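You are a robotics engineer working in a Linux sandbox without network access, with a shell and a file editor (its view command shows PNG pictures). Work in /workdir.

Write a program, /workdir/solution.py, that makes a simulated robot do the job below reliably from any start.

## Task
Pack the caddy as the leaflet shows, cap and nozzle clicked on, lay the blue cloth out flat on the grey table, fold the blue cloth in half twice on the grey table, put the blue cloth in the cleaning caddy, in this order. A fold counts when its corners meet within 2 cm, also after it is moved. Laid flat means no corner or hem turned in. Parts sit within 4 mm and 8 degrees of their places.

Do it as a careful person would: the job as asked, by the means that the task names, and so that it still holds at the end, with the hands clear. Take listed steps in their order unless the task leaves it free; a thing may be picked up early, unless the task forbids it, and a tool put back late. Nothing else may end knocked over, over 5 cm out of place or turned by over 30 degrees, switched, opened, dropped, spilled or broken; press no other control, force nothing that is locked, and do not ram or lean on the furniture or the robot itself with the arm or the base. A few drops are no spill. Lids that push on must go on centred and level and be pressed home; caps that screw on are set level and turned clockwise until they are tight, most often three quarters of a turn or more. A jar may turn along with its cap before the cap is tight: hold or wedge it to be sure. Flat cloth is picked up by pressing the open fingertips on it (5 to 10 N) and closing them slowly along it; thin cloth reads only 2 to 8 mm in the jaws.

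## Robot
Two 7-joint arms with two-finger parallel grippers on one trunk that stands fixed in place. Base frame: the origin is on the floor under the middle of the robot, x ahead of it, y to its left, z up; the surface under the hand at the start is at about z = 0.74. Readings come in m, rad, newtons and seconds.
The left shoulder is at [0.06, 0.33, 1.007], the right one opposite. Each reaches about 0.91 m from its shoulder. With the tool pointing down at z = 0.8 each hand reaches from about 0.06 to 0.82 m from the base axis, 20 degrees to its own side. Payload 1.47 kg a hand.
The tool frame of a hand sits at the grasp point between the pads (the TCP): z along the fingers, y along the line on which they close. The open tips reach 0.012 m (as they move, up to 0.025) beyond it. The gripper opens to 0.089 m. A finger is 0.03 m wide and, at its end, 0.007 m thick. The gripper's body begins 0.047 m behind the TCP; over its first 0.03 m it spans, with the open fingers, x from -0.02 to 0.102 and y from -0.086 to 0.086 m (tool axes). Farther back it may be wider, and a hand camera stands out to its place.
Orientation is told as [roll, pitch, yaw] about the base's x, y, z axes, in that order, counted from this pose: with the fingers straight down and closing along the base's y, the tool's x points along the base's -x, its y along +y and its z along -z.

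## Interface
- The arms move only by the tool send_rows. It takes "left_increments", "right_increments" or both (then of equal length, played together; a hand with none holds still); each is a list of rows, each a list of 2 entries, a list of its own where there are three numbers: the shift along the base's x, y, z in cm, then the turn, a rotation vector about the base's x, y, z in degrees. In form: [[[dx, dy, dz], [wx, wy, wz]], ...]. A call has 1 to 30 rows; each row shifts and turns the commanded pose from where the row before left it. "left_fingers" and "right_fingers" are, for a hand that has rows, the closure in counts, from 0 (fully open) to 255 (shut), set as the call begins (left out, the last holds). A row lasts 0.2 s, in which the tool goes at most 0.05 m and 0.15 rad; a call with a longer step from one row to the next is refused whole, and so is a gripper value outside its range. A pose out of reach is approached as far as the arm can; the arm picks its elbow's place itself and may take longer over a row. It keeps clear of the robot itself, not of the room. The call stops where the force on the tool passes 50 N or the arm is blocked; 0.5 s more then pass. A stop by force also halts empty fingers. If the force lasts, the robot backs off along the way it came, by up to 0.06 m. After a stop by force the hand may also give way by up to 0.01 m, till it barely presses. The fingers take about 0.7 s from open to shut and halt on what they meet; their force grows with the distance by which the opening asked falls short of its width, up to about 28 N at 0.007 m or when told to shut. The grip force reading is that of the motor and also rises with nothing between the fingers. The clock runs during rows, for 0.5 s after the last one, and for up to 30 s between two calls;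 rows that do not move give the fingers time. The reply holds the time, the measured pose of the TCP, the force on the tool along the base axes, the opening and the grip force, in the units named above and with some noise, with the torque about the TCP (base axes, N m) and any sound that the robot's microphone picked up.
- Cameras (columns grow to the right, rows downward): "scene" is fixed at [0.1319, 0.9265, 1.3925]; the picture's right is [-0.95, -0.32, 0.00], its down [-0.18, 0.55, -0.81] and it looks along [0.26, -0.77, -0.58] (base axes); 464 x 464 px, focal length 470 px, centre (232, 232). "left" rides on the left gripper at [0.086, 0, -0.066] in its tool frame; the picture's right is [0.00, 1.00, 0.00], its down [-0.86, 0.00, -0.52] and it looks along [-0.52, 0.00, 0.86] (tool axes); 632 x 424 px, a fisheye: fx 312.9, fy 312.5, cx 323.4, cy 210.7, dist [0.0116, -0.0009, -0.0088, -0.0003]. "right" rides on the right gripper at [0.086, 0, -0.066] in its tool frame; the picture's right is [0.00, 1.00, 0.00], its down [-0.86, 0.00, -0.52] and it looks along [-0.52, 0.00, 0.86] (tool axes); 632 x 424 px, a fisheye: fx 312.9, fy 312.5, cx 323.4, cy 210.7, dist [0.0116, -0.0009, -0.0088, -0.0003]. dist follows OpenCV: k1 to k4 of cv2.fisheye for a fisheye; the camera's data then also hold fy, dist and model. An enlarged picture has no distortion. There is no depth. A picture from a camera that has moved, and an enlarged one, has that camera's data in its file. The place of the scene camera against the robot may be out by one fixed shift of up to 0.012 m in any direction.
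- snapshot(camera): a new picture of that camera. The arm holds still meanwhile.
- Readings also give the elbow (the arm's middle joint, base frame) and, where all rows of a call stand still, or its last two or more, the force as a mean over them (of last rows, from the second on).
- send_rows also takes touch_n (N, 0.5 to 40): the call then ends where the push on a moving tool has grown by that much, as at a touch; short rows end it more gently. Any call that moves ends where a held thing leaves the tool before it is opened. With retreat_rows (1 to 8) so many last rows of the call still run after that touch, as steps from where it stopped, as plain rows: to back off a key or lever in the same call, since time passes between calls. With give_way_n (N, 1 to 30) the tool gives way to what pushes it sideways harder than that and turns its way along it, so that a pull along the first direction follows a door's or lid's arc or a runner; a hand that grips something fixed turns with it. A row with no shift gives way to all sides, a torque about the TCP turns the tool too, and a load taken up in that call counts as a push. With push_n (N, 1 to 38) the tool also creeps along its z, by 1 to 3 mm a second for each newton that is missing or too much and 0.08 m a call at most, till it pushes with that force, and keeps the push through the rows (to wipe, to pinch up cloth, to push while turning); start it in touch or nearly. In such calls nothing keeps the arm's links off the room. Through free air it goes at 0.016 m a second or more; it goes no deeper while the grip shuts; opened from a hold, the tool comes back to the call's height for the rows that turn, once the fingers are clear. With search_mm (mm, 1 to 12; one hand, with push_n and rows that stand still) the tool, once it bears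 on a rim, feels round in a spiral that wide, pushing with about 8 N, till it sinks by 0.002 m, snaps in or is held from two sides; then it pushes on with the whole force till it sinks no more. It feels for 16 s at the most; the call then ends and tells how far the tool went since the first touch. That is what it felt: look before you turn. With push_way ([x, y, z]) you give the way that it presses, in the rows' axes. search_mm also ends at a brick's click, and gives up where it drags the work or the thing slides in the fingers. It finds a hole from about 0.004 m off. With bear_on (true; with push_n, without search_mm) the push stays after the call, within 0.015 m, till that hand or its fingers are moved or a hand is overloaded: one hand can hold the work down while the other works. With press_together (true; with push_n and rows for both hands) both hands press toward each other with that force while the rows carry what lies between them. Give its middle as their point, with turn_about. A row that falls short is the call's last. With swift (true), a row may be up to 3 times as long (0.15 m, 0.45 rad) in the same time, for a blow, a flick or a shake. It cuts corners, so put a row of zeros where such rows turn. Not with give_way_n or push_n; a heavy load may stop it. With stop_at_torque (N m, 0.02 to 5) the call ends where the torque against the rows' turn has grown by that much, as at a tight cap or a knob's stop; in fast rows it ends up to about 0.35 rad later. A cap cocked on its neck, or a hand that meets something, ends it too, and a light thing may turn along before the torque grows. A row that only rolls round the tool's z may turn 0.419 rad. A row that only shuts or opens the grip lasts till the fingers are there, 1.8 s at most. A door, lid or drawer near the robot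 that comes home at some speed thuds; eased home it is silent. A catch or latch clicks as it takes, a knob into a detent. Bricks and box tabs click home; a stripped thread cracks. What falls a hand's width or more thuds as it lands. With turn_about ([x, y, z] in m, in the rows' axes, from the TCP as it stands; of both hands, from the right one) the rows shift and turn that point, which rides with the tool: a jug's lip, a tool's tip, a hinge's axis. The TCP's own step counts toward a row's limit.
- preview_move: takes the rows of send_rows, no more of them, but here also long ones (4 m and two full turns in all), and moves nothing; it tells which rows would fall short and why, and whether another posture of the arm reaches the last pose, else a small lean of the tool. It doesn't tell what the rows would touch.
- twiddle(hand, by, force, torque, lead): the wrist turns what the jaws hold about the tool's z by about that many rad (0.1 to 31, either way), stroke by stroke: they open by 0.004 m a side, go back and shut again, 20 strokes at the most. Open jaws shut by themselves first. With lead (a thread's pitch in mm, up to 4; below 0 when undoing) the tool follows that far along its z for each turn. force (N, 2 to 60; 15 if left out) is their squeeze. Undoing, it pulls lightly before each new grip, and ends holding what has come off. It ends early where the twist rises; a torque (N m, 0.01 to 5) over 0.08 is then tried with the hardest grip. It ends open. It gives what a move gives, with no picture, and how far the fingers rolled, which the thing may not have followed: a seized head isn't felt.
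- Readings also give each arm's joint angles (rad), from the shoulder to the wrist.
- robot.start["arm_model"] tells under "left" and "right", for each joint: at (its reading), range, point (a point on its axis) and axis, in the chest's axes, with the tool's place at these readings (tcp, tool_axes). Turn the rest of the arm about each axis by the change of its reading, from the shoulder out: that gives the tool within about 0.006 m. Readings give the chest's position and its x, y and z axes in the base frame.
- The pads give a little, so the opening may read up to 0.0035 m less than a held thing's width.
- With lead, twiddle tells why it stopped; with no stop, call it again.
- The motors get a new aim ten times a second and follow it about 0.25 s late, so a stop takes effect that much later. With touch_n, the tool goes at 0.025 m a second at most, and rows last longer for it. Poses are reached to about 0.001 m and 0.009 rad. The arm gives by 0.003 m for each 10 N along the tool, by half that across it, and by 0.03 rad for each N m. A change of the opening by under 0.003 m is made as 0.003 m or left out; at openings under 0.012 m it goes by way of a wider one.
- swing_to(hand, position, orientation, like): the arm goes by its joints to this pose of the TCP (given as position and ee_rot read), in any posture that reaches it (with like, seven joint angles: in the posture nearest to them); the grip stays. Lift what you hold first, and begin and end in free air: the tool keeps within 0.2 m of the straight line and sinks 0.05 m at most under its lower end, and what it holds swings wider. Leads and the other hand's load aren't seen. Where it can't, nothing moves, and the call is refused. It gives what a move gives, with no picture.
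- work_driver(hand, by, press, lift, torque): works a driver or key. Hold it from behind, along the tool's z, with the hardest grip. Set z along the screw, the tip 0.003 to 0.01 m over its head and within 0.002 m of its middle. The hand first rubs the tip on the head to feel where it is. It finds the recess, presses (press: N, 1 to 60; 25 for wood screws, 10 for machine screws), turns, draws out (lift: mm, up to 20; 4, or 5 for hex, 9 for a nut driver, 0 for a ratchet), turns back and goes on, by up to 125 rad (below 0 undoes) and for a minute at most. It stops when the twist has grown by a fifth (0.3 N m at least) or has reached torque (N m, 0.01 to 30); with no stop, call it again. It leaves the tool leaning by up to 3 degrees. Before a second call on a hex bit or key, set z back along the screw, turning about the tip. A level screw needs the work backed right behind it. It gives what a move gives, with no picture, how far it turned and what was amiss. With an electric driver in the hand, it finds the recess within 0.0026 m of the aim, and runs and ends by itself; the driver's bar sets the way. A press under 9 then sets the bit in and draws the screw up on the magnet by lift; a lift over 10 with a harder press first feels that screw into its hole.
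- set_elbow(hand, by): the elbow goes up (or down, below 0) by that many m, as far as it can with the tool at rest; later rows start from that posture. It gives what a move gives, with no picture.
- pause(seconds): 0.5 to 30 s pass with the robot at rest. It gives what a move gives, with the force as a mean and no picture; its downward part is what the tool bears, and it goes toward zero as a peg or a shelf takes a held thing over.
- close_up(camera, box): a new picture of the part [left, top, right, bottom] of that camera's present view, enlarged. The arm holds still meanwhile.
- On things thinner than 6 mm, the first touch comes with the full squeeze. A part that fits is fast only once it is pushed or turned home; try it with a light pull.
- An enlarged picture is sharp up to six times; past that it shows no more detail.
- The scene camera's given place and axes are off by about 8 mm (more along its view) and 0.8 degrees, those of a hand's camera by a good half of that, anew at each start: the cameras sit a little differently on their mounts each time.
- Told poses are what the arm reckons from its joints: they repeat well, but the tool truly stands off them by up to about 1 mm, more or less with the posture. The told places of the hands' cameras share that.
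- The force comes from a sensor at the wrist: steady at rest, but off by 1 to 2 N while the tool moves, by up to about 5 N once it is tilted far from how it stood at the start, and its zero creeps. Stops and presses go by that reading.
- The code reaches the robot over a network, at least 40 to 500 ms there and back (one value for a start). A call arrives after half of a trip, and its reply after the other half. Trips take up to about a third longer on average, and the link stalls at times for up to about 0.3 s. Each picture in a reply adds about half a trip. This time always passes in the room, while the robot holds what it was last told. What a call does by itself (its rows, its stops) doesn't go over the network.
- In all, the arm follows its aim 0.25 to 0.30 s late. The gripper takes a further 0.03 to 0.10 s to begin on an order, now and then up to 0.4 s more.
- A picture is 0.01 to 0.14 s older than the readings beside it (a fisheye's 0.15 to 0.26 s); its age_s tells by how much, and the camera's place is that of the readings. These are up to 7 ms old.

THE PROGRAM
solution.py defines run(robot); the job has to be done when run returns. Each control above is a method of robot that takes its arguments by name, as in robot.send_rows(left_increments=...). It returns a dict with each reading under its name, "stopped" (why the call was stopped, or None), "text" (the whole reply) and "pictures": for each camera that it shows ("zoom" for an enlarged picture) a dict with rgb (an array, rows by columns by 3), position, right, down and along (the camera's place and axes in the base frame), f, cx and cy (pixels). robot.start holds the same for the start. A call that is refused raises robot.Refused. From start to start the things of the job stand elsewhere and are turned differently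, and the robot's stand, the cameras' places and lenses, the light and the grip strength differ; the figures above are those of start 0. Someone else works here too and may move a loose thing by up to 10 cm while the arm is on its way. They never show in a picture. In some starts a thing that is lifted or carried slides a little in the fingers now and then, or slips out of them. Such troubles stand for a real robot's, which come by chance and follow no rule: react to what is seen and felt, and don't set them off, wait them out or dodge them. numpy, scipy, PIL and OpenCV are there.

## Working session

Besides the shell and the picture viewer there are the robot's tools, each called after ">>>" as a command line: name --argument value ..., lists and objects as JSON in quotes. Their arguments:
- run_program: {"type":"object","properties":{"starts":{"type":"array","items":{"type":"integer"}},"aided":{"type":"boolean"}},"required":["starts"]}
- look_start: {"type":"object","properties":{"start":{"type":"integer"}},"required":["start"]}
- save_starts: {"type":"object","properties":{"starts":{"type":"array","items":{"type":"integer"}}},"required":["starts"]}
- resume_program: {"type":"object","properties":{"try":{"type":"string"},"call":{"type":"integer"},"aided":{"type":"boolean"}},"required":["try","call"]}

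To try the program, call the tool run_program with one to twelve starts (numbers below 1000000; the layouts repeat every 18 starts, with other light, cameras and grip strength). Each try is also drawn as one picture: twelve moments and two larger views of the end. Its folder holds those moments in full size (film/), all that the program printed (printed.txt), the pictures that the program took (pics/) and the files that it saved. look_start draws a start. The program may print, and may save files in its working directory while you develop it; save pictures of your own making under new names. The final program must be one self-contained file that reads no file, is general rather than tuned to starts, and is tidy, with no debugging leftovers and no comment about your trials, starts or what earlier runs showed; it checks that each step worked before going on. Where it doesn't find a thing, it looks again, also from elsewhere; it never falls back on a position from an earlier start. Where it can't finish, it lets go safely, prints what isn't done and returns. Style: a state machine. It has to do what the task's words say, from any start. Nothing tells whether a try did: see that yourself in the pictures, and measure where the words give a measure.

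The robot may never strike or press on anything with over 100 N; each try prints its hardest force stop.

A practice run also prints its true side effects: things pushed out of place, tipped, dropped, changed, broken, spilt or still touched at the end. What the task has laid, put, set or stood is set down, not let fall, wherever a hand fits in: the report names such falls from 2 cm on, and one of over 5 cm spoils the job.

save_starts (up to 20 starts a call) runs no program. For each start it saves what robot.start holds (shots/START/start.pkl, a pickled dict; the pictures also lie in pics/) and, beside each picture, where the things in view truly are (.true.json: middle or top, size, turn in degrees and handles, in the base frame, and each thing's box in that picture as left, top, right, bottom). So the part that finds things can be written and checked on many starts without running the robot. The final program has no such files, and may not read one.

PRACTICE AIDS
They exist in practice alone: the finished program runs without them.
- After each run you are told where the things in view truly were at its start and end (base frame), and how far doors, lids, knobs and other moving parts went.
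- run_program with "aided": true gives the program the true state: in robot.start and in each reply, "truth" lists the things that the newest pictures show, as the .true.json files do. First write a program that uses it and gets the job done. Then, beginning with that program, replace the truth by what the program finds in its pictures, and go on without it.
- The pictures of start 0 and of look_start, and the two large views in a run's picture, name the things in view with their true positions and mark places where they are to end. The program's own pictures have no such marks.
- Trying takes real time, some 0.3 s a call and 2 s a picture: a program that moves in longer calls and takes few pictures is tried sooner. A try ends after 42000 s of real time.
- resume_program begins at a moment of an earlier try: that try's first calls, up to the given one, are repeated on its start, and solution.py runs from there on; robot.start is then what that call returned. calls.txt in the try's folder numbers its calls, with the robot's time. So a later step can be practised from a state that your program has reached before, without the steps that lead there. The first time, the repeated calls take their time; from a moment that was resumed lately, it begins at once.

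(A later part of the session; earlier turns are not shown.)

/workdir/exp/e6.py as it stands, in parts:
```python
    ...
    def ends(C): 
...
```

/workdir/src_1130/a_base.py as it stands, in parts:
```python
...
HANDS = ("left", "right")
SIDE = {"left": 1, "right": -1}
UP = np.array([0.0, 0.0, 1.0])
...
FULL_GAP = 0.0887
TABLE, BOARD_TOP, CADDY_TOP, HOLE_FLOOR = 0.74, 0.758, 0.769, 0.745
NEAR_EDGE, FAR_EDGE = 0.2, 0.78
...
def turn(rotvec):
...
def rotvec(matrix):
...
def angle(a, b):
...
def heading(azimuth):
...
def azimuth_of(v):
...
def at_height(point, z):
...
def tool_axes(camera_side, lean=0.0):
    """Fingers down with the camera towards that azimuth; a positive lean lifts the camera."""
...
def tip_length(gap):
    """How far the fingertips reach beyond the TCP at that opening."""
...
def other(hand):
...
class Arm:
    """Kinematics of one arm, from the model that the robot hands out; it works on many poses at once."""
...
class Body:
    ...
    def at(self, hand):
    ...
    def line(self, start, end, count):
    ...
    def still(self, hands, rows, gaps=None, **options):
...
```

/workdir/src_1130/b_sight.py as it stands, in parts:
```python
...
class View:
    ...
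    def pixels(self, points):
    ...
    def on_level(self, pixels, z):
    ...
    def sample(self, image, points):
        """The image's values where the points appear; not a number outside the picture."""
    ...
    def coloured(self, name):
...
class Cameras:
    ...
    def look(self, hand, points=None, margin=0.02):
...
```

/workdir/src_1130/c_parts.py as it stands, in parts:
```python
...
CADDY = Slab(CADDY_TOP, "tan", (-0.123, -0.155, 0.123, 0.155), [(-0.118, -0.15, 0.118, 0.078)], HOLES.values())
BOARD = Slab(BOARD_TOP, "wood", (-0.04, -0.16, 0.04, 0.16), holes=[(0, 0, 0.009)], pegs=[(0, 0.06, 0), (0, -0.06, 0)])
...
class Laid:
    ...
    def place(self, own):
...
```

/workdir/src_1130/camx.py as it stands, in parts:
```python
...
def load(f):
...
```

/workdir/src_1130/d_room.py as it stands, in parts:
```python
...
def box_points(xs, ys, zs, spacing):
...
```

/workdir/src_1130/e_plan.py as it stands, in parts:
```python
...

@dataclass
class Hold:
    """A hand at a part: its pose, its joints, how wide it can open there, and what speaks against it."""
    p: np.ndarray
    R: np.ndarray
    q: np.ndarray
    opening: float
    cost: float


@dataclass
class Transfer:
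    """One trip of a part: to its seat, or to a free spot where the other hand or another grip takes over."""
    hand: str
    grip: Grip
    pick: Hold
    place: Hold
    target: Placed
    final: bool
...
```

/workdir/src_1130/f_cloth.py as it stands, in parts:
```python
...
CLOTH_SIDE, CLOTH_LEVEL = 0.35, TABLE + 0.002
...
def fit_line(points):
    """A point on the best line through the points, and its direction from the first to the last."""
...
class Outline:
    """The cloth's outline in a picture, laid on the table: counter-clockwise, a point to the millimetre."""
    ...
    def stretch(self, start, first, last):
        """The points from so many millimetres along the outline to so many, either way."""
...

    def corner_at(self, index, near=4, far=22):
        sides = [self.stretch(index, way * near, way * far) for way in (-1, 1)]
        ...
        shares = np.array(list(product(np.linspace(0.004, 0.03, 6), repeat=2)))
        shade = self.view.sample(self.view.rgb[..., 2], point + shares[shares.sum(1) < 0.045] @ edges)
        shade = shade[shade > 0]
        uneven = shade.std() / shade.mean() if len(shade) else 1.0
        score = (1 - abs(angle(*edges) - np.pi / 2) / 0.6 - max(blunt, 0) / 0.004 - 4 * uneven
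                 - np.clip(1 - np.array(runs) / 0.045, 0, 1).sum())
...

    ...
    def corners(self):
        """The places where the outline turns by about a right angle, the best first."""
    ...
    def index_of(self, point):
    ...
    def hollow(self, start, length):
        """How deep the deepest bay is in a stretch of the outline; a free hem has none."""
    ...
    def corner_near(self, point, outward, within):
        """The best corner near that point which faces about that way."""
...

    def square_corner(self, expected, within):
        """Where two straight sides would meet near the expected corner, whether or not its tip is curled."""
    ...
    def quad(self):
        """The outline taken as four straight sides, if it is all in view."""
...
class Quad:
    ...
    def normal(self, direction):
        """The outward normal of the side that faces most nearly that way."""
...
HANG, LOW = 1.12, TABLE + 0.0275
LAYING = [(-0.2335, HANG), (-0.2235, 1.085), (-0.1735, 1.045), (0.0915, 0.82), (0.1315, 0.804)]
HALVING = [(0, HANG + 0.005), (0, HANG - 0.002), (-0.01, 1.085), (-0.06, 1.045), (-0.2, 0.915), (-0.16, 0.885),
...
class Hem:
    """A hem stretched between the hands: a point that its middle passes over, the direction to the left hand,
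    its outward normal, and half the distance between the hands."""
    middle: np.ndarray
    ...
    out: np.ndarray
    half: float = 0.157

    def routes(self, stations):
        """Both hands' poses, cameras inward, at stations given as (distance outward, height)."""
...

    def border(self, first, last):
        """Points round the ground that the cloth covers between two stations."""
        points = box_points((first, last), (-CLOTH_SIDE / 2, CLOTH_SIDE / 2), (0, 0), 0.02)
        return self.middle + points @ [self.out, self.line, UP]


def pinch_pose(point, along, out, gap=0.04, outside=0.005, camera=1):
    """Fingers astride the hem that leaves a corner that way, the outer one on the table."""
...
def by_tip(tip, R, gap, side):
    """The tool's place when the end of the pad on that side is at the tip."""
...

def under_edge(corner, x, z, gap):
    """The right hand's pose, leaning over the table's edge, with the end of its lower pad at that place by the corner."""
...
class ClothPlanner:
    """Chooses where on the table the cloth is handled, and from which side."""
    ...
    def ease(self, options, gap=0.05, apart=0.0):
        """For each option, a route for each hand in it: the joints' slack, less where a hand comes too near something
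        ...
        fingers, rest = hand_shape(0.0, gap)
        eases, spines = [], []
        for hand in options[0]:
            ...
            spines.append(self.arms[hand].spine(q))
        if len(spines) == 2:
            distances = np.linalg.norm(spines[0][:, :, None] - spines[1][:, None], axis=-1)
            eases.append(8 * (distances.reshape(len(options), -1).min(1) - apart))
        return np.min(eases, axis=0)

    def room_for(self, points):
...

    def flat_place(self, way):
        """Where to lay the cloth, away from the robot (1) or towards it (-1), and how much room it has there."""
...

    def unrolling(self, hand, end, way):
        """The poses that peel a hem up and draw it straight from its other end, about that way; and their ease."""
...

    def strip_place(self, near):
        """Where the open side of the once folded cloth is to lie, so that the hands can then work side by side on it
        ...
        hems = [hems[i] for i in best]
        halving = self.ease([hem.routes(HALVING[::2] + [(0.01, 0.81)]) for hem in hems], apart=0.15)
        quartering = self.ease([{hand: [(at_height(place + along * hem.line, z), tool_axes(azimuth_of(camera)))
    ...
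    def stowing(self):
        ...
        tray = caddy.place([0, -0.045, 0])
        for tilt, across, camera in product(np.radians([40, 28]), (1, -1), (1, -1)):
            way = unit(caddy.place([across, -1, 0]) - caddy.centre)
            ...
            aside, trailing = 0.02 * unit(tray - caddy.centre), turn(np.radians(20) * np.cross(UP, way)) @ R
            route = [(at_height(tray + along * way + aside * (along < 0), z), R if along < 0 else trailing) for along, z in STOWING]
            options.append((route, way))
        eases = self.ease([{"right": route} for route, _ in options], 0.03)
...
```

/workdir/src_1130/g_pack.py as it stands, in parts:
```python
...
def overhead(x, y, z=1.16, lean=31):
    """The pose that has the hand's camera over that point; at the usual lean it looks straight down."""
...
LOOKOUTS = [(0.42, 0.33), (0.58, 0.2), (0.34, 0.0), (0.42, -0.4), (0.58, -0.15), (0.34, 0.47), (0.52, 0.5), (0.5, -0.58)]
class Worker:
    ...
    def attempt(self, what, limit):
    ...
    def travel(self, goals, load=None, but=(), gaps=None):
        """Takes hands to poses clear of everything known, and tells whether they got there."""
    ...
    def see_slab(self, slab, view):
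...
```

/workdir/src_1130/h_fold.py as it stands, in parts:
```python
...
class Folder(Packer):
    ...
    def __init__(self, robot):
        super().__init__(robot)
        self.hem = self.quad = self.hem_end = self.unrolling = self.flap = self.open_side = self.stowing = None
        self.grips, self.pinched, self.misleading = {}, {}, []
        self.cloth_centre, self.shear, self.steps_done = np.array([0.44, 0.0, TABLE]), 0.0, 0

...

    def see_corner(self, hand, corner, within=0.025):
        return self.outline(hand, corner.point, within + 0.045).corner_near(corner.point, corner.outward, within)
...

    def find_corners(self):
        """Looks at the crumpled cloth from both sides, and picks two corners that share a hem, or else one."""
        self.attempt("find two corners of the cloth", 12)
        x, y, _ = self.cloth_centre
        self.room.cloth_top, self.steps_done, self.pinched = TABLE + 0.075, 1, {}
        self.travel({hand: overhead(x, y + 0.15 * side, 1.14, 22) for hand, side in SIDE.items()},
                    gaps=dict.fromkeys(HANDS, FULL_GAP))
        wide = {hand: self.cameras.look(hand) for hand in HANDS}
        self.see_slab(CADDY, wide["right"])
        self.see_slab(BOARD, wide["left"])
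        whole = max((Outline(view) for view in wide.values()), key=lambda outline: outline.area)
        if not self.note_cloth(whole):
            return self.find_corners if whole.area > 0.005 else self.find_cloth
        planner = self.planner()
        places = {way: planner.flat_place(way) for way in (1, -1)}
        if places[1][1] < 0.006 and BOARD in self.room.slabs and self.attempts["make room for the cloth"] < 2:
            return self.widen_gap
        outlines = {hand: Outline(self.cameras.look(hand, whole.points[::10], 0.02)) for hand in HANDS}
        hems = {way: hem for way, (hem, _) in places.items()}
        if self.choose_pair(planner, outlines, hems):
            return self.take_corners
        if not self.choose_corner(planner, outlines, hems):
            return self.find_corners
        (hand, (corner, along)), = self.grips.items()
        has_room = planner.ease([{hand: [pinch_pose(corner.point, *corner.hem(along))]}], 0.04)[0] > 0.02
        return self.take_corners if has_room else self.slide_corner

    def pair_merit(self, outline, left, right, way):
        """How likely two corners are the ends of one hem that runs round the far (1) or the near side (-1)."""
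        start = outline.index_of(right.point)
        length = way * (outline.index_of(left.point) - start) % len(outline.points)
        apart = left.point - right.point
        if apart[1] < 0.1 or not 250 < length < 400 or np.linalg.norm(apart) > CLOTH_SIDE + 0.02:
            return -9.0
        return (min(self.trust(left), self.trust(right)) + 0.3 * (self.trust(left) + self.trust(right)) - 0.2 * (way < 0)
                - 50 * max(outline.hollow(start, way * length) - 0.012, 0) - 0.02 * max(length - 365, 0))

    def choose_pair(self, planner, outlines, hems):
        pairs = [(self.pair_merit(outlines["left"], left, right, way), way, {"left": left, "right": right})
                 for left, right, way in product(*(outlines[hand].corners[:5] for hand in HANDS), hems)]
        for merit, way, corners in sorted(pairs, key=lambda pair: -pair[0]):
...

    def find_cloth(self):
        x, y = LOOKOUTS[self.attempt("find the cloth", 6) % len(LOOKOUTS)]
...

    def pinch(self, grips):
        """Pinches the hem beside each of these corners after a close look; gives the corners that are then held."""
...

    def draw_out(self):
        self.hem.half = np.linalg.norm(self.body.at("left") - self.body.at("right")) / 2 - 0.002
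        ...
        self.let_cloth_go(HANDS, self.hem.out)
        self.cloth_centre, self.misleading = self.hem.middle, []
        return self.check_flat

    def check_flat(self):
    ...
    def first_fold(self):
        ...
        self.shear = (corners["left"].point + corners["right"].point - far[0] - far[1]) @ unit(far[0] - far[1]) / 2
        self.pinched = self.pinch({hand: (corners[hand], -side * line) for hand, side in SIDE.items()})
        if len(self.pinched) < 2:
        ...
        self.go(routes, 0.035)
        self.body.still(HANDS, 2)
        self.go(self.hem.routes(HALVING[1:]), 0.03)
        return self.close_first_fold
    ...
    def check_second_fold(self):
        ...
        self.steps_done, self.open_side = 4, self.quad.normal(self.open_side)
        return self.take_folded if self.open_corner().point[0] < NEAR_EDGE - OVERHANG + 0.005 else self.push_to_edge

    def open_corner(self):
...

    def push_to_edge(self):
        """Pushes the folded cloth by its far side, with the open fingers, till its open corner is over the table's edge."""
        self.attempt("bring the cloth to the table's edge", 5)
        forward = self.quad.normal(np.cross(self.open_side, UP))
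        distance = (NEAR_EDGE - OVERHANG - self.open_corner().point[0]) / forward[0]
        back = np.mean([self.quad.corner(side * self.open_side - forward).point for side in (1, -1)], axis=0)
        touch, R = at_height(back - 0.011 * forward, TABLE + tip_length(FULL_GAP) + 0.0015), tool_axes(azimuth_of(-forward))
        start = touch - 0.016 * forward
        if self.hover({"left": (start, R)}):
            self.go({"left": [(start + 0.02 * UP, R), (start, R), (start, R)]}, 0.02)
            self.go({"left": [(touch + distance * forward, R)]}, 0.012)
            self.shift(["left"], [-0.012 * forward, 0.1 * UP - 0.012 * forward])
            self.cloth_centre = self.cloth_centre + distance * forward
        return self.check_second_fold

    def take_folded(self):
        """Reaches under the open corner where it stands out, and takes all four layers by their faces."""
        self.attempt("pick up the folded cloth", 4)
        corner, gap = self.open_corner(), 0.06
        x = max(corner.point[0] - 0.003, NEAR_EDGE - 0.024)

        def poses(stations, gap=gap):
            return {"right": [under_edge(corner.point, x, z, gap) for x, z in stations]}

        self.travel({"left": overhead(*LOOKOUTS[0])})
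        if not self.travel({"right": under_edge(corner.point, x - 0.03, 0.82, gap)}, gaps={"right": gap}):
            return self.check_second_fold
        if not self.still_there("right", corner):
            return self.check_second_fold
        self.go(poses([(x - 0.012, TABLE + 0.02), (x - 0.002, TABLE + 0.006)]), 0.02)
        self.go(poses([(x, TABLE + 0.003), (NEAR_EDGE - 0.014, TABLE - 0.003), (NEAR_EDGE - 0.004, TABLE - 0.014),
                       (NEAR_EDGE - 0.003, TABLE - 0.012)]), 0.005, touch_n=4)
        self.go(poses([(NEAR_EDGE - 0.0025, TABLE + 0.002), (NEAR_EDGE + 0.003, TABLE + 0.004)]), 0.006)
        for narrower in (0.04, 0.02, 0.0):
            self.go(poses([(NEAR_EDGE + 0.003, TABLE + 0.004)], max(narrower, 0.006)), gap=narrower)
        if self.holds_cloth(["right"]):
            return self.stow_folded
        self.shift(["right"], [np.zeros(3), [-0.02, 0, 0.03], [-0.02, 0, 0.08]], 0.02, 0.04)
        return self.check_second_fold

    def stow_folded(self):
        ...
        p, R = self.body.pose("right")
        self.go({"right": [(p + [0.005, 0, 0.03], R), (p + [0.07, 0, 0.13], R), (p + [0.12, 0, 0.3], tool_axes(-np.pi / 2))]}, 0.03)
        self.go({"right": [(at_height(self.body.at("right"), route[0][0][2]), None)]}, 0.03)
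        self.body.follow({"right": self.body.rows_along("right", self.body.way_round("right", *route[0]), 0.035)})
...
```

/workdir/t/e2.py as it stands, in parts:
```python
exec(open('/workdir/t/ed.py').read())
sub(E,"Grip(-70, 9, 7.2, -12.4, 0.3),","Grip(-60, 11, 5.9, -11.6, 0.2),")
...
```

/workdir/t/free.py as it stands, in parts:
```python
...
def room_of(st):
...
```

```bash
cd /workdir; cat > t/e31.py <<'EOF'
exec(open('/workdir/t/ed.py').read())
# ---- f_cloth
sub(F,'''@dataclass
class Corner:''','''@dataclass
class Pinch:
    """A place on a hem: the hem's direction from there to the other hand's place, its outward normal, and how much it
    looks like a hem that lies flat. The hand's camera points to the other hand at a corner, elsewhere away from it."""
    point: np.ndarray
    along: np.ndarray
    out: np.ndarray
    score: float
    at_corner: bool

    def pose(self, gap=0.04, outside=0.005):
        """Fingers astride the hem, the outer one on the table."""
        p = self.point + 0.018 * self.at_corner * self.along - (gap / 2 - outside) * self.out
        return at_height(p, LOW), tool_axes(azimuth_of(self.along if self.at_corner else -self.along))


@dataclass
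class Corner:''')
func(F,'hem','''    def pinch(self, direction):
        """The place beside the corner on that one of its edges which runs most nearly that way."""
        along = self.edges[(self.edges @ direction).argmax()]
        out = np.cross(along, UP) * np.sign(np.cross(along, UP) @ self.outward)
        return Pinch(self.point, along, out, self.score, True)
''')
sub(F,'''        shade = self.view.sample(self.view.rgb[..., 2], point + shares[shares.sum(1) < 0.045] @ edges)
        shade = shade[shade > 0]
        uneven = shade.std() / shade.mean() if len(shade) else 1.0
''','''        uneven = self.unevenness(point + shares[shares.sum(1) < 0.045] @ edges)
''')
sub(F,'''    def corner_at(self''','''    def unevenness(self, points):
        """How much the cloth's shade varies over those points; creases and ridges make it vary."""
        shade = self.view.sample(self.view.rgb[..., 2], points)
        shade = shade[shade > 0]
        return shade.std() / shade.mean() if len(shade) else 1.0

    def hem_at(self, index, spin):
        """The place at that point for a hand that has come along the outline counter-clockwise (1) or clockwise (-1)."""
        points = self.stretch(index, -25 * spin, 40 * spin)
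        if len(points) < 45:
            return None
        middle, ahead = fit_line(points)
        out = spin * np.cross(ahead, UP)
        point = middle + (self.points[index % len(self.points)] - middle) @ ahead * ahead
        patch = point + np.array(list(product(np.linspace(-0.02, 0.02, 6), np.linspace(-0.04, -0.004, 6)))) @ [ahead, out]
        return Pinch(point, -ahead, out, 1 - np.abs((points - middle) @ out).max() / 0.005 - 4 * self.unevenness(patch), False)

    def corner_at(self''')
sub(F,'''    def square_corner(self''','''    def pinch_near(self, expected, within):
        """The same kind of place to pinch as the expected one, near it and turned about the same way."""
        if expected.at_corner:
            corner = self.corner_near(expected.point, expected.out - expected.along, within)
            return corner and corner.pinch(expected.along)
        seen = self.hem_at(self.index_of(expected.point), int(np.sign(np.cross(expected.along, expected.out)[2])))
        fits = seen and np.linalg.norm(seen.point - expected.point) < within and angle(seen.out, expected.out) < 0.5
        return seen if fits else None

    def square_corner(self''')
s=open(F).read(); a=s.index('LAYING = '); b=s.index('@dataclass\nclass Hem')
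s=s[:a]+'''LAYING = [(-0.2335, HANG), (-0.2335, 1.1), (-0.18, 1.076), (-0.135, 1.058), (-0.1, 1.038), (0.0915, 0.82), (0.1315, 0.804)]
HALVING = [(0.035, HANG + 0.005), (0.03, 1.102), (-0.015, 1.076), (-0.06, 1.058), (-0.095, 1.038), (-0.2, 0.915),
           (-0.16, 0.885), (-0.12, 0.845)]
TAKE_FROM_SIDE, TAKE_APART, OVERHANG = 0.014, 0.127, 0.02
STOWING = [(-0.141, 1.15), (-0.141, 1.04), (-0.141, 0.99), (-0.111, 0.965), (-0.061, 0.93), (0.064, 0.815), (0.097, 0.792)]
HAND_CORE = np.array([[0, 0, -0.06], [0.075, 0, -0.066], [0, 0.05, -0.06], [0, -0.05, -0.06]])


'''+s[b:]; open(F,'w').write(s)
sub(F,'''    its outward normal, and half the distance between the hands."""''','''    its outward normal, half the distance between the hands, and the hand, if any, that holds it short of a corner."""''')
sub(F,'''    half: float = 0.157
''','''    half: float = 0.157
    short_hand: str = None
''')
func(F,'routes','''    def poses(self, along, z):
        """Both hands' poses at that distance outward and that height; they lean forward where the reach is long."""
        poses = {}
        for hand, side in SIDE.items():
            p = at_height(self.middle + side * self.half * self.line + along * self.out, z)
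            reaching = np.clip(2.5 * (np.hypot(p[0], p[1] - 0.33 * side) - 0.6) + z - HANG, 0, 0.4)
            camera = side * self.line * (1 if hand == self.short_hand else -1)
            poses[hand] = p, turn([0, -reaching, 0]) @ tool_axes(azimuth_of(camera))
        return poses

    def routes(self, stations):
        return {hand: [self.poses(*station)[hand] for station in stations] for hand in HANDS}
''')
func(F,'border','''    def border(self, first, last):
        """Points over the ground that the cloth covers between two stations."""
        points = box_points((first, last), (-self.half - 0.018, self.half + 0.018), (0, 0), 0.02)
        return self.middle + points @ [self.out, self.line, UP]
''')
func(F,'pinch_pose','''def wheeling(starts, ends):
    """Routes that take both hands from one pair of poses to another, wheeling round the point between them."""
    middles, spans = ([(poses["left"][0] + sign * poses["right"][0]) / 2 for poses in (starts, ends)] for sign in (1, -1))
    swing = (azimuth_of(spans[1]) - azimuth_of(spans[0]) + np.pi) % (2 * np.pi) - np.pi
    routes = {hand: [] for hand in HANDS}
    for share, (hand, side) in product(np.linspace(0, 1, 7)[1:], SIDE.items()):
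        half = np.interp(share, (0, 1), np.linalg.norm(spans, axis=1)) * heading(azimuth_of(spans[0]) + share * swing)
        R = turn(share * rotvec(ends[hand][1] @ starts[hand][1].T)) @ starts[hand][1]
        routes[hand].append((middles[0] + share * (middles[1] - middles[0]) + side * half, R))
    return routes


def hoisting(poses, hem):
    """Routes from the table up to where the cloth hangs before it is laid out."""
    lifted = {hand: (p + 0.05 * UP, R) for hand, (p, R) in poses.items()}
    return {hand: [lifted[hand]] + route for hand, route in wheeling(lifted, hem.poses(*LAYING[0])).items()}
''')
func(F,'under_edge','''def under_edge(x, y, z, gap=0.08):
    """The right hand's pose, leaning over the table's edge, with the end of its lower pad at that place."""
    R = turn([0, -np.radians(38), 0]) @ tool_axes(-np.pi / 2)
    return by_tip(np.array([x, y, z]), R, gap, -heading(0)), R
''')
sub(F,'eases, spines = [], []','eases, spines, cores = [], [], []')
sub(F,'''        if len(spines) == 2:
            distances = np.linalg.norm(spines[0][:, :, None] - spines[1][:, None], axis=-1)
            eases.append(8 * (distances.reshape(len(options), -1).min(1) - apart))
''','''            cores.append(p[:, None] + HAND_CORE @ R.transpose(0, 2, 1))
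        for points, least in ((spines, apart), (cores, 0.065)) if len(spines) == 2 else ():
            distances = np.linalg.norm(points[0][:, :, None] - points[1][:, None], axis=-1)
            eases.append(8 * (distances.reshape(len(options), -1).min(1) - least))
''')
func(F,'flat_place','''    def flat_place(self, way, half=0.157, best_x=0.46):
        """Where to lay the cloth, away from the robot (1) or towards it (-1), and how much room it has there."""
        hems = [Hem(np.array([x, y, TABLE]), heading(yaw + np.pi / 2), way * heading(yaw), half) for x, y, yaw in
                product(np.arange(0.43, 0.545, 0.01), np.arange(-0.13, 0.17, 0.005), np.radians(range(-24, 25, 6)))]
        rooms = np.array([self.room_for(hem.border(-0.19, 0.18)) for hem in hems])
        merits = np.minimum(rooms, 0.035) - [0.08 * abs(hem.middle[0] - best_x) + 0.03 * abs(hem.middle[1])
                                             + 0.015 * abs(hem.line[0]) for hem in hems]
        best = np.argsort(-merits)[:60]
        eases = self.ease([hems[i].routes(LAYING[::2] + [(0.185, 0.804)]) for i in best])
        i = best[np.argmax(merits[best] + 0.04 * eases - (eases < 0.03))]
        return hems[i], rooms[i]
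''')
s=open(F).read(); a=s.index('    def unrolling('); b=s.index('    def strip_place'); open(F,'w').write(s[:a]+s[b:])
sub(F,'hem.routes(HALVING[::2] + [(0.01, 0.81)])','hem.routes(HALVING[:1] + HALVING[3::2] + [(0.01, 0.81)])')
sub(F,'np.radians([40, 28])','np.radians([33, 22])')
sub(F,'''            route = [(at_height(tray + along * way + aside * (along < 0), z), R if along < 0 else trailing) for along, z in STOWING]
''','''            start = tray - 0.016 * camera * np.cross(UP, way)
            route = [(at_height(start + along * way + aside * (along < 0), z), R if along < 0 else trailing) for along, z in STOWING]
''')
# ---- h_fold
sub(H,'''        self.hem = self.quad = self.hem_end = self.unrolling = self.flap = self.open_side = self.stowing = None
        self.grips, self.pinched, self.misleading = {}, {}, []
''','''        self.hem = self.quad = self.flap = self.open_side = self.overhanging = None
        self.pinches, self.misleading = {}, []
''')
func(H,'see_corner','''    def see_pinch(self, hand, pinch, within):
        return self.outline(hand, pinch.point, within + 0.045).pinch_near(pinch, within)
''')
func(H,'trust','''    def trust(self, pinch):
        """A place's score, less for each time that a try near it came to nothing."""
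        return pinch.score - 0.5 * sum(np.linalg.norm(pinch.point - point) < 0.015 for point in self.misleading)
''')
s=open(H).read(); a=s.index('    def find_corners('); b=s.index('    def find_cloth(')
s=s[:a]+'''    def find_corners(self):
        """Looks at the crumpled cloth from both sides, and picks two places on one hem to lift it by."""
        self.attempt("find two corners of the cloth", 12)
        x, y, _ = self.cloth_centre
        self.room.cloth_top, self.steps_done = TABLE + 0.075, 1
        self.travel({hand: overhead(x, y + 0.15 * side, 1.14, 22) for hand, side in SIDE.items()},
                    gaps=dict.fromkeys(HANDS, FULL_GAP))
        wide = {hand: self.cameras.look(hand) for hand in HANDS}
        self.see_slab(CADDY, wide["right"])
        self.see_slab(BOARD, wide["left"])
        whole = max((Outline(view) for view in wide.values()), key=lambda outline: outline.area)
        if not self.note_cloth(whole):
            return self.find_corners if whole.area > 0.005 else self.find_cloth
        planner = self.planner()
        if planner.flat_place(1)[1] < 0.006 and BOARD in self.room.slabs and self.attempts["make room for the cloth"] < 2:
            return self.widen_gap
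        outlines = {hand: Outline(self.cameras.look(hand, whole.points[::10], 0.02)) for hand in HANDS}
        return self.take_hem if self.choose_hem(planner, outlines) else self.find_corners

    def whole_hems(self, outlines):
        """Pairs of corners, with how likely each is the two ends of a hem that runs counter-clockwise (1)
        or clockwise (-1) from the right hand's to the left hand's."""
        outline = outlines["left"]
        for left, right, way in product(*(outlines[hand].corners[:5] for hand in HANDS), (1, -1)):
            start, apart = outline.index_of(right.point), np.linalg.norm(left.point - right.point)
            length = way * (outline.index_of(left.point) - start) % len(outline.points)
            if 250 < length < 400 and 0.15 < apart < CLOTH_SIDE + 0.02 and left.point[1] > right.point[1] - 0.08:
                pinches = {"left": left.pinch(left.edges[int(way < 0)]), "right": right.pinch(right.edges[int(way > 0)])}
                trusts = [self.trust(pinch) for pinch in pinches.values()]
                yield (min(trusts) + 0.3 * sum(trusts) - (way < 0) * (0.1 + 10 * max(0.31 - apart, 0)) - 0.02 * max(length - 365, 0)
                       - 50 * max(outline.hollow(start, way * length) - 0.012, 0)), way, pinches, 0.135

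    def part_hems(self, outlines):
        """Corners, each with a place some way along a hem that leads off from it, and how likely that is one free hem."""
        for (hand, outline), way in product(outlines.items(), (1, -1)):
            spin = -SIDE[hand] * way
            for corner, length in product(outline.corners[:3], range(150, 300, 10)):
                start = outline.index_of(corner.point)
                held, short = corner.pinch(corner.edges[int(spin > 0)]), outline.hem_at(start + spin * length, spin)
                if short and (held.point - short.point)[1] * SIDE[hand] > -0.05:
                    merit = (self.trust(held) + self.trust(short) + length / 250 - 0.4 * (way < 0)
                             - 40 * max(outline.hollow(start, spin * length) - 0.005, 0))
                    yield 0.2 * merit, way, {hand: held, other(hand): short}, max(0.0004 * length, 0.08)

    def choose_hem(self, planner, outlines):
        """Takes the likeliest hem that the hands can get at and lift, and finds where it is to be laid."""
        places = {}
        for _, way, pinches, half in sorted([*self.whole_hems(outlines), *self.part_hems(outlines)], key=lambda hem: -hem[0])[:80]:
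            short_hand = next((hand for hand in HANDS if not pinches[hand].at_corner), None)
            if (way, short_hand) not in places:
                places[way, short_hand] = (planner.flat_place(way, 0.13, 0.43) if short_hand else planner.flat_place(way))[0]
            hem, poses = replace(places[way, short_hand], half=half, short_hand=short_hand), {hand: pinches[hand].pose() for hand in HANDS}
            if planner.ease([{hand: [poses[hand]] + route for hand, route in hoisting(poses, hem).items()}], 0.04, 0.12)[0] > 0.02:
                self.hem, self.pinches = hem, pinches
                return True
        return False

'''+s[b:]
a=s.index('    def pinch(self'); b=s.index('    def draw_out(')
s=s[:a]+'''    def pinch_hem(self, pinches):
        """Pinches the hem with both hands after a close look, and tells whether both hold it; if not, neither does."""
        todo = dict(pinches)
        for gap, outside, within in ((0.04, 0.005, 0.025), (0.05, 0.01, 0.04)):
            if not self.hover({hand: pinch.pose() for hand, pinch in todo.items()}):
                break
            seen = {hand: self.see_pinch(hand, pinch, within) for hand, pinch in todo.items()}
            if None in seen.values():
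                self.misleading += [todo[hand].point for hand in todo if seen[hand] is None]
                break
            poses = {hand: pinch.pose(gap, outside) for hand, pinch in seen.items()}
            self.go({hand: [(p + 0.06 * UP, R), (p + 0.03 * UP, R), (p + 0.008 * UP, R)] for hand, (p, R) in poses.items()},
                    0.02, gap)
            self.go({hand: [pose] * 3 for hand, pose in poses.items()}, push_n=7)
            self.shift(seen, [0.0005 * UP] * 2, gap=0)
            todo = {hand: seen[hand] for hand in seen if not self.holds_cloth([hand])}
            if not todo:
                return True
            self.shift(todo, [0.02 * UP, 0.06 * UP], 0.02)
        self.misleading += [pinch.point for pinch in todo.values()]
        for hand in set(HANDS) - set(todo):
            self.shift([hand], [0.035 * UP], 0.02)
            self.let_cloth_go([hand], pinches[hand].out)
        return False

    def let_cloth_go(self, hands, out):
        """Opens while moving outward, so that the pinched pleat unrolls."""
        self.shift(hands, [0.05 * out, 0.05 * out + 0.03 * UP], 0.025, 0.05)

    def take_hem(self):
        return self.hang_cloth if self.pinch_hem(self.pinches) else self.find_corners

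    def hang_cloth(self):
        """Lifts the cloth till it hangs free, and stretches the hem between the hands."""
        self.attempt("lay the cloth flat", 7)
        self.go(hoisting({hand: self.body.pose(hand) for hand in HANDS}, self.hem))
        self.go(replace(self.hem, half=0.175).routes(LAYING[:1]), touch_n=2)
        return self.draw_out

'''+s[b:]; open(H,'w').write(s)
sub(H,'''        self.cloth_centre, self.misleading = self.hem.middle, []
        return self.check_flat
''','''        self.cloth_centre, self.misleading = self.hem.middle, []
        return self.find_corners if self.hem.short_hand else self.check_flat
''')
s=open(H).read(); a=s.index('        self.pinched = self.pinch({hand: (corners'); b=s.index('        self.body.still(HANDS, 2)\n        self.go(self.hem.routes(HALVING')
s=s[:a]+'''        if not self.pinch_hem({hand: corners[hand].pinch(-side * line) for hand, side in SIDE.items()}):
            return self.check_flat
        self.hem.half = np.linalg.norm(self.body.at("left") - self.body.at("right")) / 2
        lifted = Hem(self.quad.centre, line, out, self.hem.half)
        rising, turning = lifted.routes([(0.07, 1.0), (0.04, HANG + 0.01)]), wheeling(lifted.poses(0.04, HANG + 0.01), self.hem.poses(*HALVING[0]))
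        self.go({hand: [(self.body.at(hand) + 0.03 * UP, None)] + rising[hand] + turning[hand] for hand in HANDS}, 0.035)
'''+s[b:]; open(H,'w').write(s)
sub(H,'''        return self.take_folded if self.open_corner().point[0] < NEAR_EDGE - OVERHANG + 0.005 else self.push_to_edge
''','''        return self.push_to_edge
''')
func(H,'push_to_edge','''    def push_to_edge(self):
        """The right hand's lower pad waits below the table's edge, and the left hand's open fingers push the folded
        cloth by its far side till its open corner stands out over that pad."""
        self.attempt("bring the cloth to the table's edge", 6)
        corner, forward = self.open_corner().point, self.quad.normal(np.cross(self.open_side, UP))
        back = np.mean([self.quad.corner(side * self.open_side - forward).point for side in (1, -1)], axis=0)
        touch, R = at_height(back - 0.011 * forward, TABLE + tip_length(FULL_GAP) + 0.0015), tool_axes(azimuth_of(-forward))

        def short_of_edge(point, x=NEAR_EDGE - OVERHANG):
            return max((x - point[0]) / forward[0], 0) * forward

        def waiting(y, z=TABLE - 0.02):
            return under_edge(NEAR_EDGE - 0.003, y + 0.011, z)

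        beside = (corner + short_of_edge(corner))[1] - 0.04
        if not self.travel({"left": (at_height(touch - 0.016 * forward, 0.86), R), "right": waiting(beside, 0.82)},
                           gaps={"left": FULL_GAP, "right": 0.08}):
            return self.check_second_fold
        if not self.still_there("left", self.quad.corner(self.open_side - forward)):
            return self.check_second_fold
        self.go({"left": [(touch - 0.016 * forward + z * UP, R) for z in (0.02, 0.002, 0, 0)],
                 "right": [under_edge(x, beside, z) for x, z in ((0.19, TABLE + 0.015), (0.191, TABLE - 0.005))] + [waiting(beside)] * 2}, 0.02)
        push = short_of_edge(corner, NEAR_EDGE + 0.005)
        for _ in range(4):
            touch, corner = touch + push, corner + push
            self.go({"right": [waiting((corner + short_of_edge(corner))[1])], "left": [(touch, R)]}, 0.012 if push[0] < -0.03 else 0.005)
            self.cloth_centre = corner + CLOTH_SIDE / 4 * (-forward - self.open_side)
            corner = self.see_overhang(corner)
            if corner is None:
                break
            push = short_of_edge(corner)
            if push[0] > -0.002:
                self.overhanging = corner
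                return self.take_folded
        self.shift(HANDS, [0.1 * UP], 0.02)
        return self.check_second_fold

    def see_overhang(self, expected):
        """The open corner as the right hand sees it from the side: how near the layers reach, and how far to the right."""
        view = self.cameras.look("right", expected, 0.05)
        blue = cv2.morphologyEx(np.uint8(view.coloured("blue")), cv2.MORPH_OPEN, np.ones((3, 3)))
        points = view.on_level(np.argwhere(blue)[:, ::-1], CLOTH_LEVEL)
        points = points[np.linalg.norm(points - expected, axis=1) < 0.06]
        if len(points) < 100:
            return None
        x = points[:, 0].min()
        return np.array([x, points[points[:, 0] < x + 0.02, 1].min(), CLOTH_LEVEL])
''')
func(H,'take_folded','''    def take_folded(self):
        """Raises the pad under the open corner, slides it in while the left hand holds against, and takes the four
        layers by their faces; then lifts a little and looks whether one of them has stayed behind."""
        tries, corner = self.attempt("pick up the folded cloth", 4), self.overhanging
        y, inside = corner[1] + 0.011, (NEAR_EDGE + 0.008, TABLE + 0.0045)
        self.go({"right": [under_edge(x, y, z) for x, z in ((NEAR_EDGE - 0.003, TABLE - 0.018), (NEAR_EDGE - 0.0025, TABLE + 0.003), inside)]}, 0.005)
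        for gap in (0.055, 0.035, 0.018, 0.0):
            self.go({"right": [under_edge(inside[0], y, inside[1], max(gap, 0.006))]}, gap=gap)
        self.shift(["left"], [[0.012, 0, 0], [0.012, 0, 0.1]], 0.025)
        p, R = self.body.pose("right")
        self.go({"right": [(p + [0.004, 0, 0.02], R), (p + [0.035, 0.012, 0.07], R)]}, 0.015)
        patch = corner + box_points((0.008, 0.022), (0.006, 0.018), (0, 0), 0.003)
        view = self.cameras.look("right", corner, 0.06)
        if self.holds_cloth(["right"]) and (tries > 2 or not np.nanmean(view.sample(view.coloured("blue"), patch)) > 0.5):
            return self.stow_folded
        self.go({"right": [(p + [0.012, 0, 0.02], R), (p + [0.008, 0, 0.003], R)]}, 0.015)
        self.shift(["right"], [np.zeros(3), [-0.03, 0, 0.012], [-0.04, 0, 0.08]], 0.015, 0.04)
        return self.check_second_fold
''')
sub(H,'''        self.go({"right": [(p + [0.005, 0, 0.03], R), (p + [0.07, 0, 0.13], R), (p + [0.12, 0, 0.3], tool_axes(-np.pi / 2))]}, 0.03)
''','''        self.travel({"left": overhead(*LOOKOUTS[0])})
        self.go({"right": [(p + [0.035, 0, 0.06], R), (p + [0.085, 0, 0.23], tool_axes(-np.pi / 2))]}, 0.03)
''')
EOF
python t/e31.py
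cat > t/h8.py <<'EOF'
__name__='x'; exec(open('/workdir/t/free.py').read())
for f in ('g_pack','h_fold'): exec(open('/workdir/src/%s.py'%f).read())
class B: arms={h:Arm(pickle.load(open('/workdir/shots/0/start.pkl','rb')),h) for h in HANDS}
cases=[a.split(':') for a in sys.argv[1:]]; ims=[]
for run,n in cases:
    n=int(n); s=int(run.split('start')[1].split('_')[0]); V=views(run); room=room_of(s%18); P=ClothPlanner(B,room); j=Folder.__new__(Folder); j.misleading=[]
    ns=[n,n+1] if n+1 in V and V[n][0].hand=='left' else [n-1,n]
    O={V[k][0].hand:Outline(V[k][0]) for k in ns}; C=np.array(V[n][1]['blue cloth']['own_corners'])
    def nm(c): e=np.linalg.norm((C-c.point)[:,:2],axis=1); return ('C%d'%e.argmin() if e.min()<.02 else '--')+('' if c.at_corner else 'P')+' %.2f'%c.score
    t=time.time(); al=sorted([*j.whole_hems(O),*j.part_hems(O)],key=lambda h:-h[0]); ok=j.choose_hem(P,O); k=[i for i,a in enumerate(al) if ok and all(np.allclose(a[2][h].point,j.pinches[h].point) and np.allclose(a[2][h].along,j.pinches[h].along) for h in HANDS)]
    print(run,'L%d'%(s%18),'%.1fs'%(time.time()-t),*([k[0],'%.2f'%al[k[0]][0],'way',al[k[0]][1],[nm(j.pinches[h]) for h in HANDS],'half %.3f'%j.hem.half,j.hem.middle[:2].round(2)] if ok else ['NONE']),'| top %.2f'%al[0][0],al[0][1],[nm(al[0][2][h]) for h in HANDS])
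    v=O['left'].view; im=plain(v,300); kk=300/max(v.size)
    for h in HANDS if ok else ():
        p,R=j.pinches[h].pose(); q=v.pixels(at_height(p,TABLE)+np.array([[-.015,-.02],[.015,-.02],[.015,.02],[-.015,.02]])@R[:,:2].T)*kk; cv2.polylines(im,[np.int32(q)],True,(0,255,255) if h=='left' else (0,0,255),1)
    ims.append(label(im,s))
tile(ims,6)
EOF
python t/h8.py 030_start0:121 030_start1:158 030_start2:167 030_start3:129 030_start4:148 030_start6:145 030_start11:146 030_start12:143 $(for s in 18 19 20 21 22 23 24 28 29 31 32 34; do echo 025_start$s:14; done)
```

```text
030_start0 L0 2.9s 5 0.32 way 1 ['--P 0.17', 'C2 0.50'] half 0.092 [ 0.43 -0.03] | top 0.42 1 ['--P 0.70', 'C2 0.50']
030_start1 L1 4.6s 11 0.15 way -1 ['--P -0.34', 'C2 0.79'] half 0.080 [0.46 0.06] | top 0.46 1 ['--P 0.61', 'C2 0.79']
030_start2 L2 1.5s 0 0.40 way 1 ['--P 0.55', 'C2 0.49'] half 0.096 [0.43 0.01] | top 0.40 1 ['--P 0.55', 'C2 0.49']
030_start3 L3 3.1s 1 0.41 way 1 ['--P 0.36', 'C2 0.83'] half 0.084 [ 0.43 -0.  ] | top 0.61 1 ['-- 0.28', 'C2 0.83']
030_start4 L4 1.8s 0 0.28 way 1 ['--P 0.70', 'C2 0.15'] half 0.080 [0.43 0.09] | top 0.28 1 ['--P 0.70', 'C2 0.15']
030_start6 L6 1.7s 7 0.33 way 1 ['--P -0.08', 'C2 0.76'] half 0.096 [0.43 0.  ] | top 0.41 1 ['--P 0.43', 'C2 0.76']
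030_start11 L11 1.6s 0 0.46 way 1 ['--P 0.70', 'C2 0.70'] half 0.088 [0.43 0.  ] | top 0.46 1 ['--P 0.70', 'C2 0.70']
030_start12 L12 1.6s 0 0.39 way 1 ['--P 0.64', 'C2 0.78'] half 0.096 [0.43 0.  ] | top 0.39 1 ['--P 0.64', 'C2 0.78']
025_start18 L0 3.1s 6 0.31 way 1 ['--P 0.25', 'C2 0.36'] half 0.092 [ 0.43 -0.03] | top 0.40 1 ['--P 0.74', 'C2 0.36']
025_start19 L1 4.9s 11 0.18 way -1 ['--P -0.21', 'C2 0.79'] half 0.080 [0.46 0.06] | top 0.46 1 ['--P 0.61', 'C2 0.79']
025_start20 L2 1.8s 0 0.45 way 1 ['--P 0.54', 'C2 0.74'] half 0.096 [0.43 0.01] | top 0.45 1 ['--P 0.54', 'C2 0.74']
025_start21 L3 1.8s 0 0.40 way 1 ['--P 0.32', 'C2 0.79'] half 0.088 [ 0.43 -0.  ] | top 0.40 1 ['--P 0.32', 'C2 0.79']
025_start22 L4 2.0s 0 0.28 way 1 ['--P 0.67', 'C2 0.17'] half 0.080 [0.43 0.09] | top 0.28 1 ['--P 0.67', 'C2 0.17']
025_start23 L5 1.9s 0 1.06 way 1 ['C3 0.62', 'C2 0.85'] half 0.135 [0.46 0.06] | top 1.06 1 ['C3 0.62', 'C2 0.85']
025_start24 L6 1.7s 7 0.33 way 1 ['--P -0.05', 'C2 0.72'] half 0.096 [0.43 0.  ] | top 0.41 1 ['--P 0.50', 'C2 0.72']
025_start28 L10 1.8s 0 0.86 way 1 ['C3 0.53', 'C2 0.73'] half 0.135 [0.46 0.  ] | top 0.86 1 ['C3 0.53', 'C2 0.73']
025_start29 L11 1.6s 0 0.47 way 1 ['--P 0.71', 'C2 0.74'] half 0.088 [0.43 0.  ] | top 0.47 1 ['--P 0.71', 'C2 0.74']
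025_start31 L13 2.6s 0 1.10 way 1 ['C3 0.89', 'C2 0.64'] half 0.135 [0.45 0.04] | top 1.10 1 ['C3 0.89', 'C2 0.64']
025_start32 L14 1.8s 0 1.00 way 1 ['C3 0.59', 'C2 0.79'] half 0.135 [0.46 0.1 ] | top 1.00 1 ['C3 0.59', 'C2 0.79']
025_start34 L16 8.4s 13 0.22 way -1 ['--P 0.02', 'C2 0.74'] half 0.112 [0.45 0.  ] | top 1.18 1 ['C3 0.75', 'C2 0.74']
```

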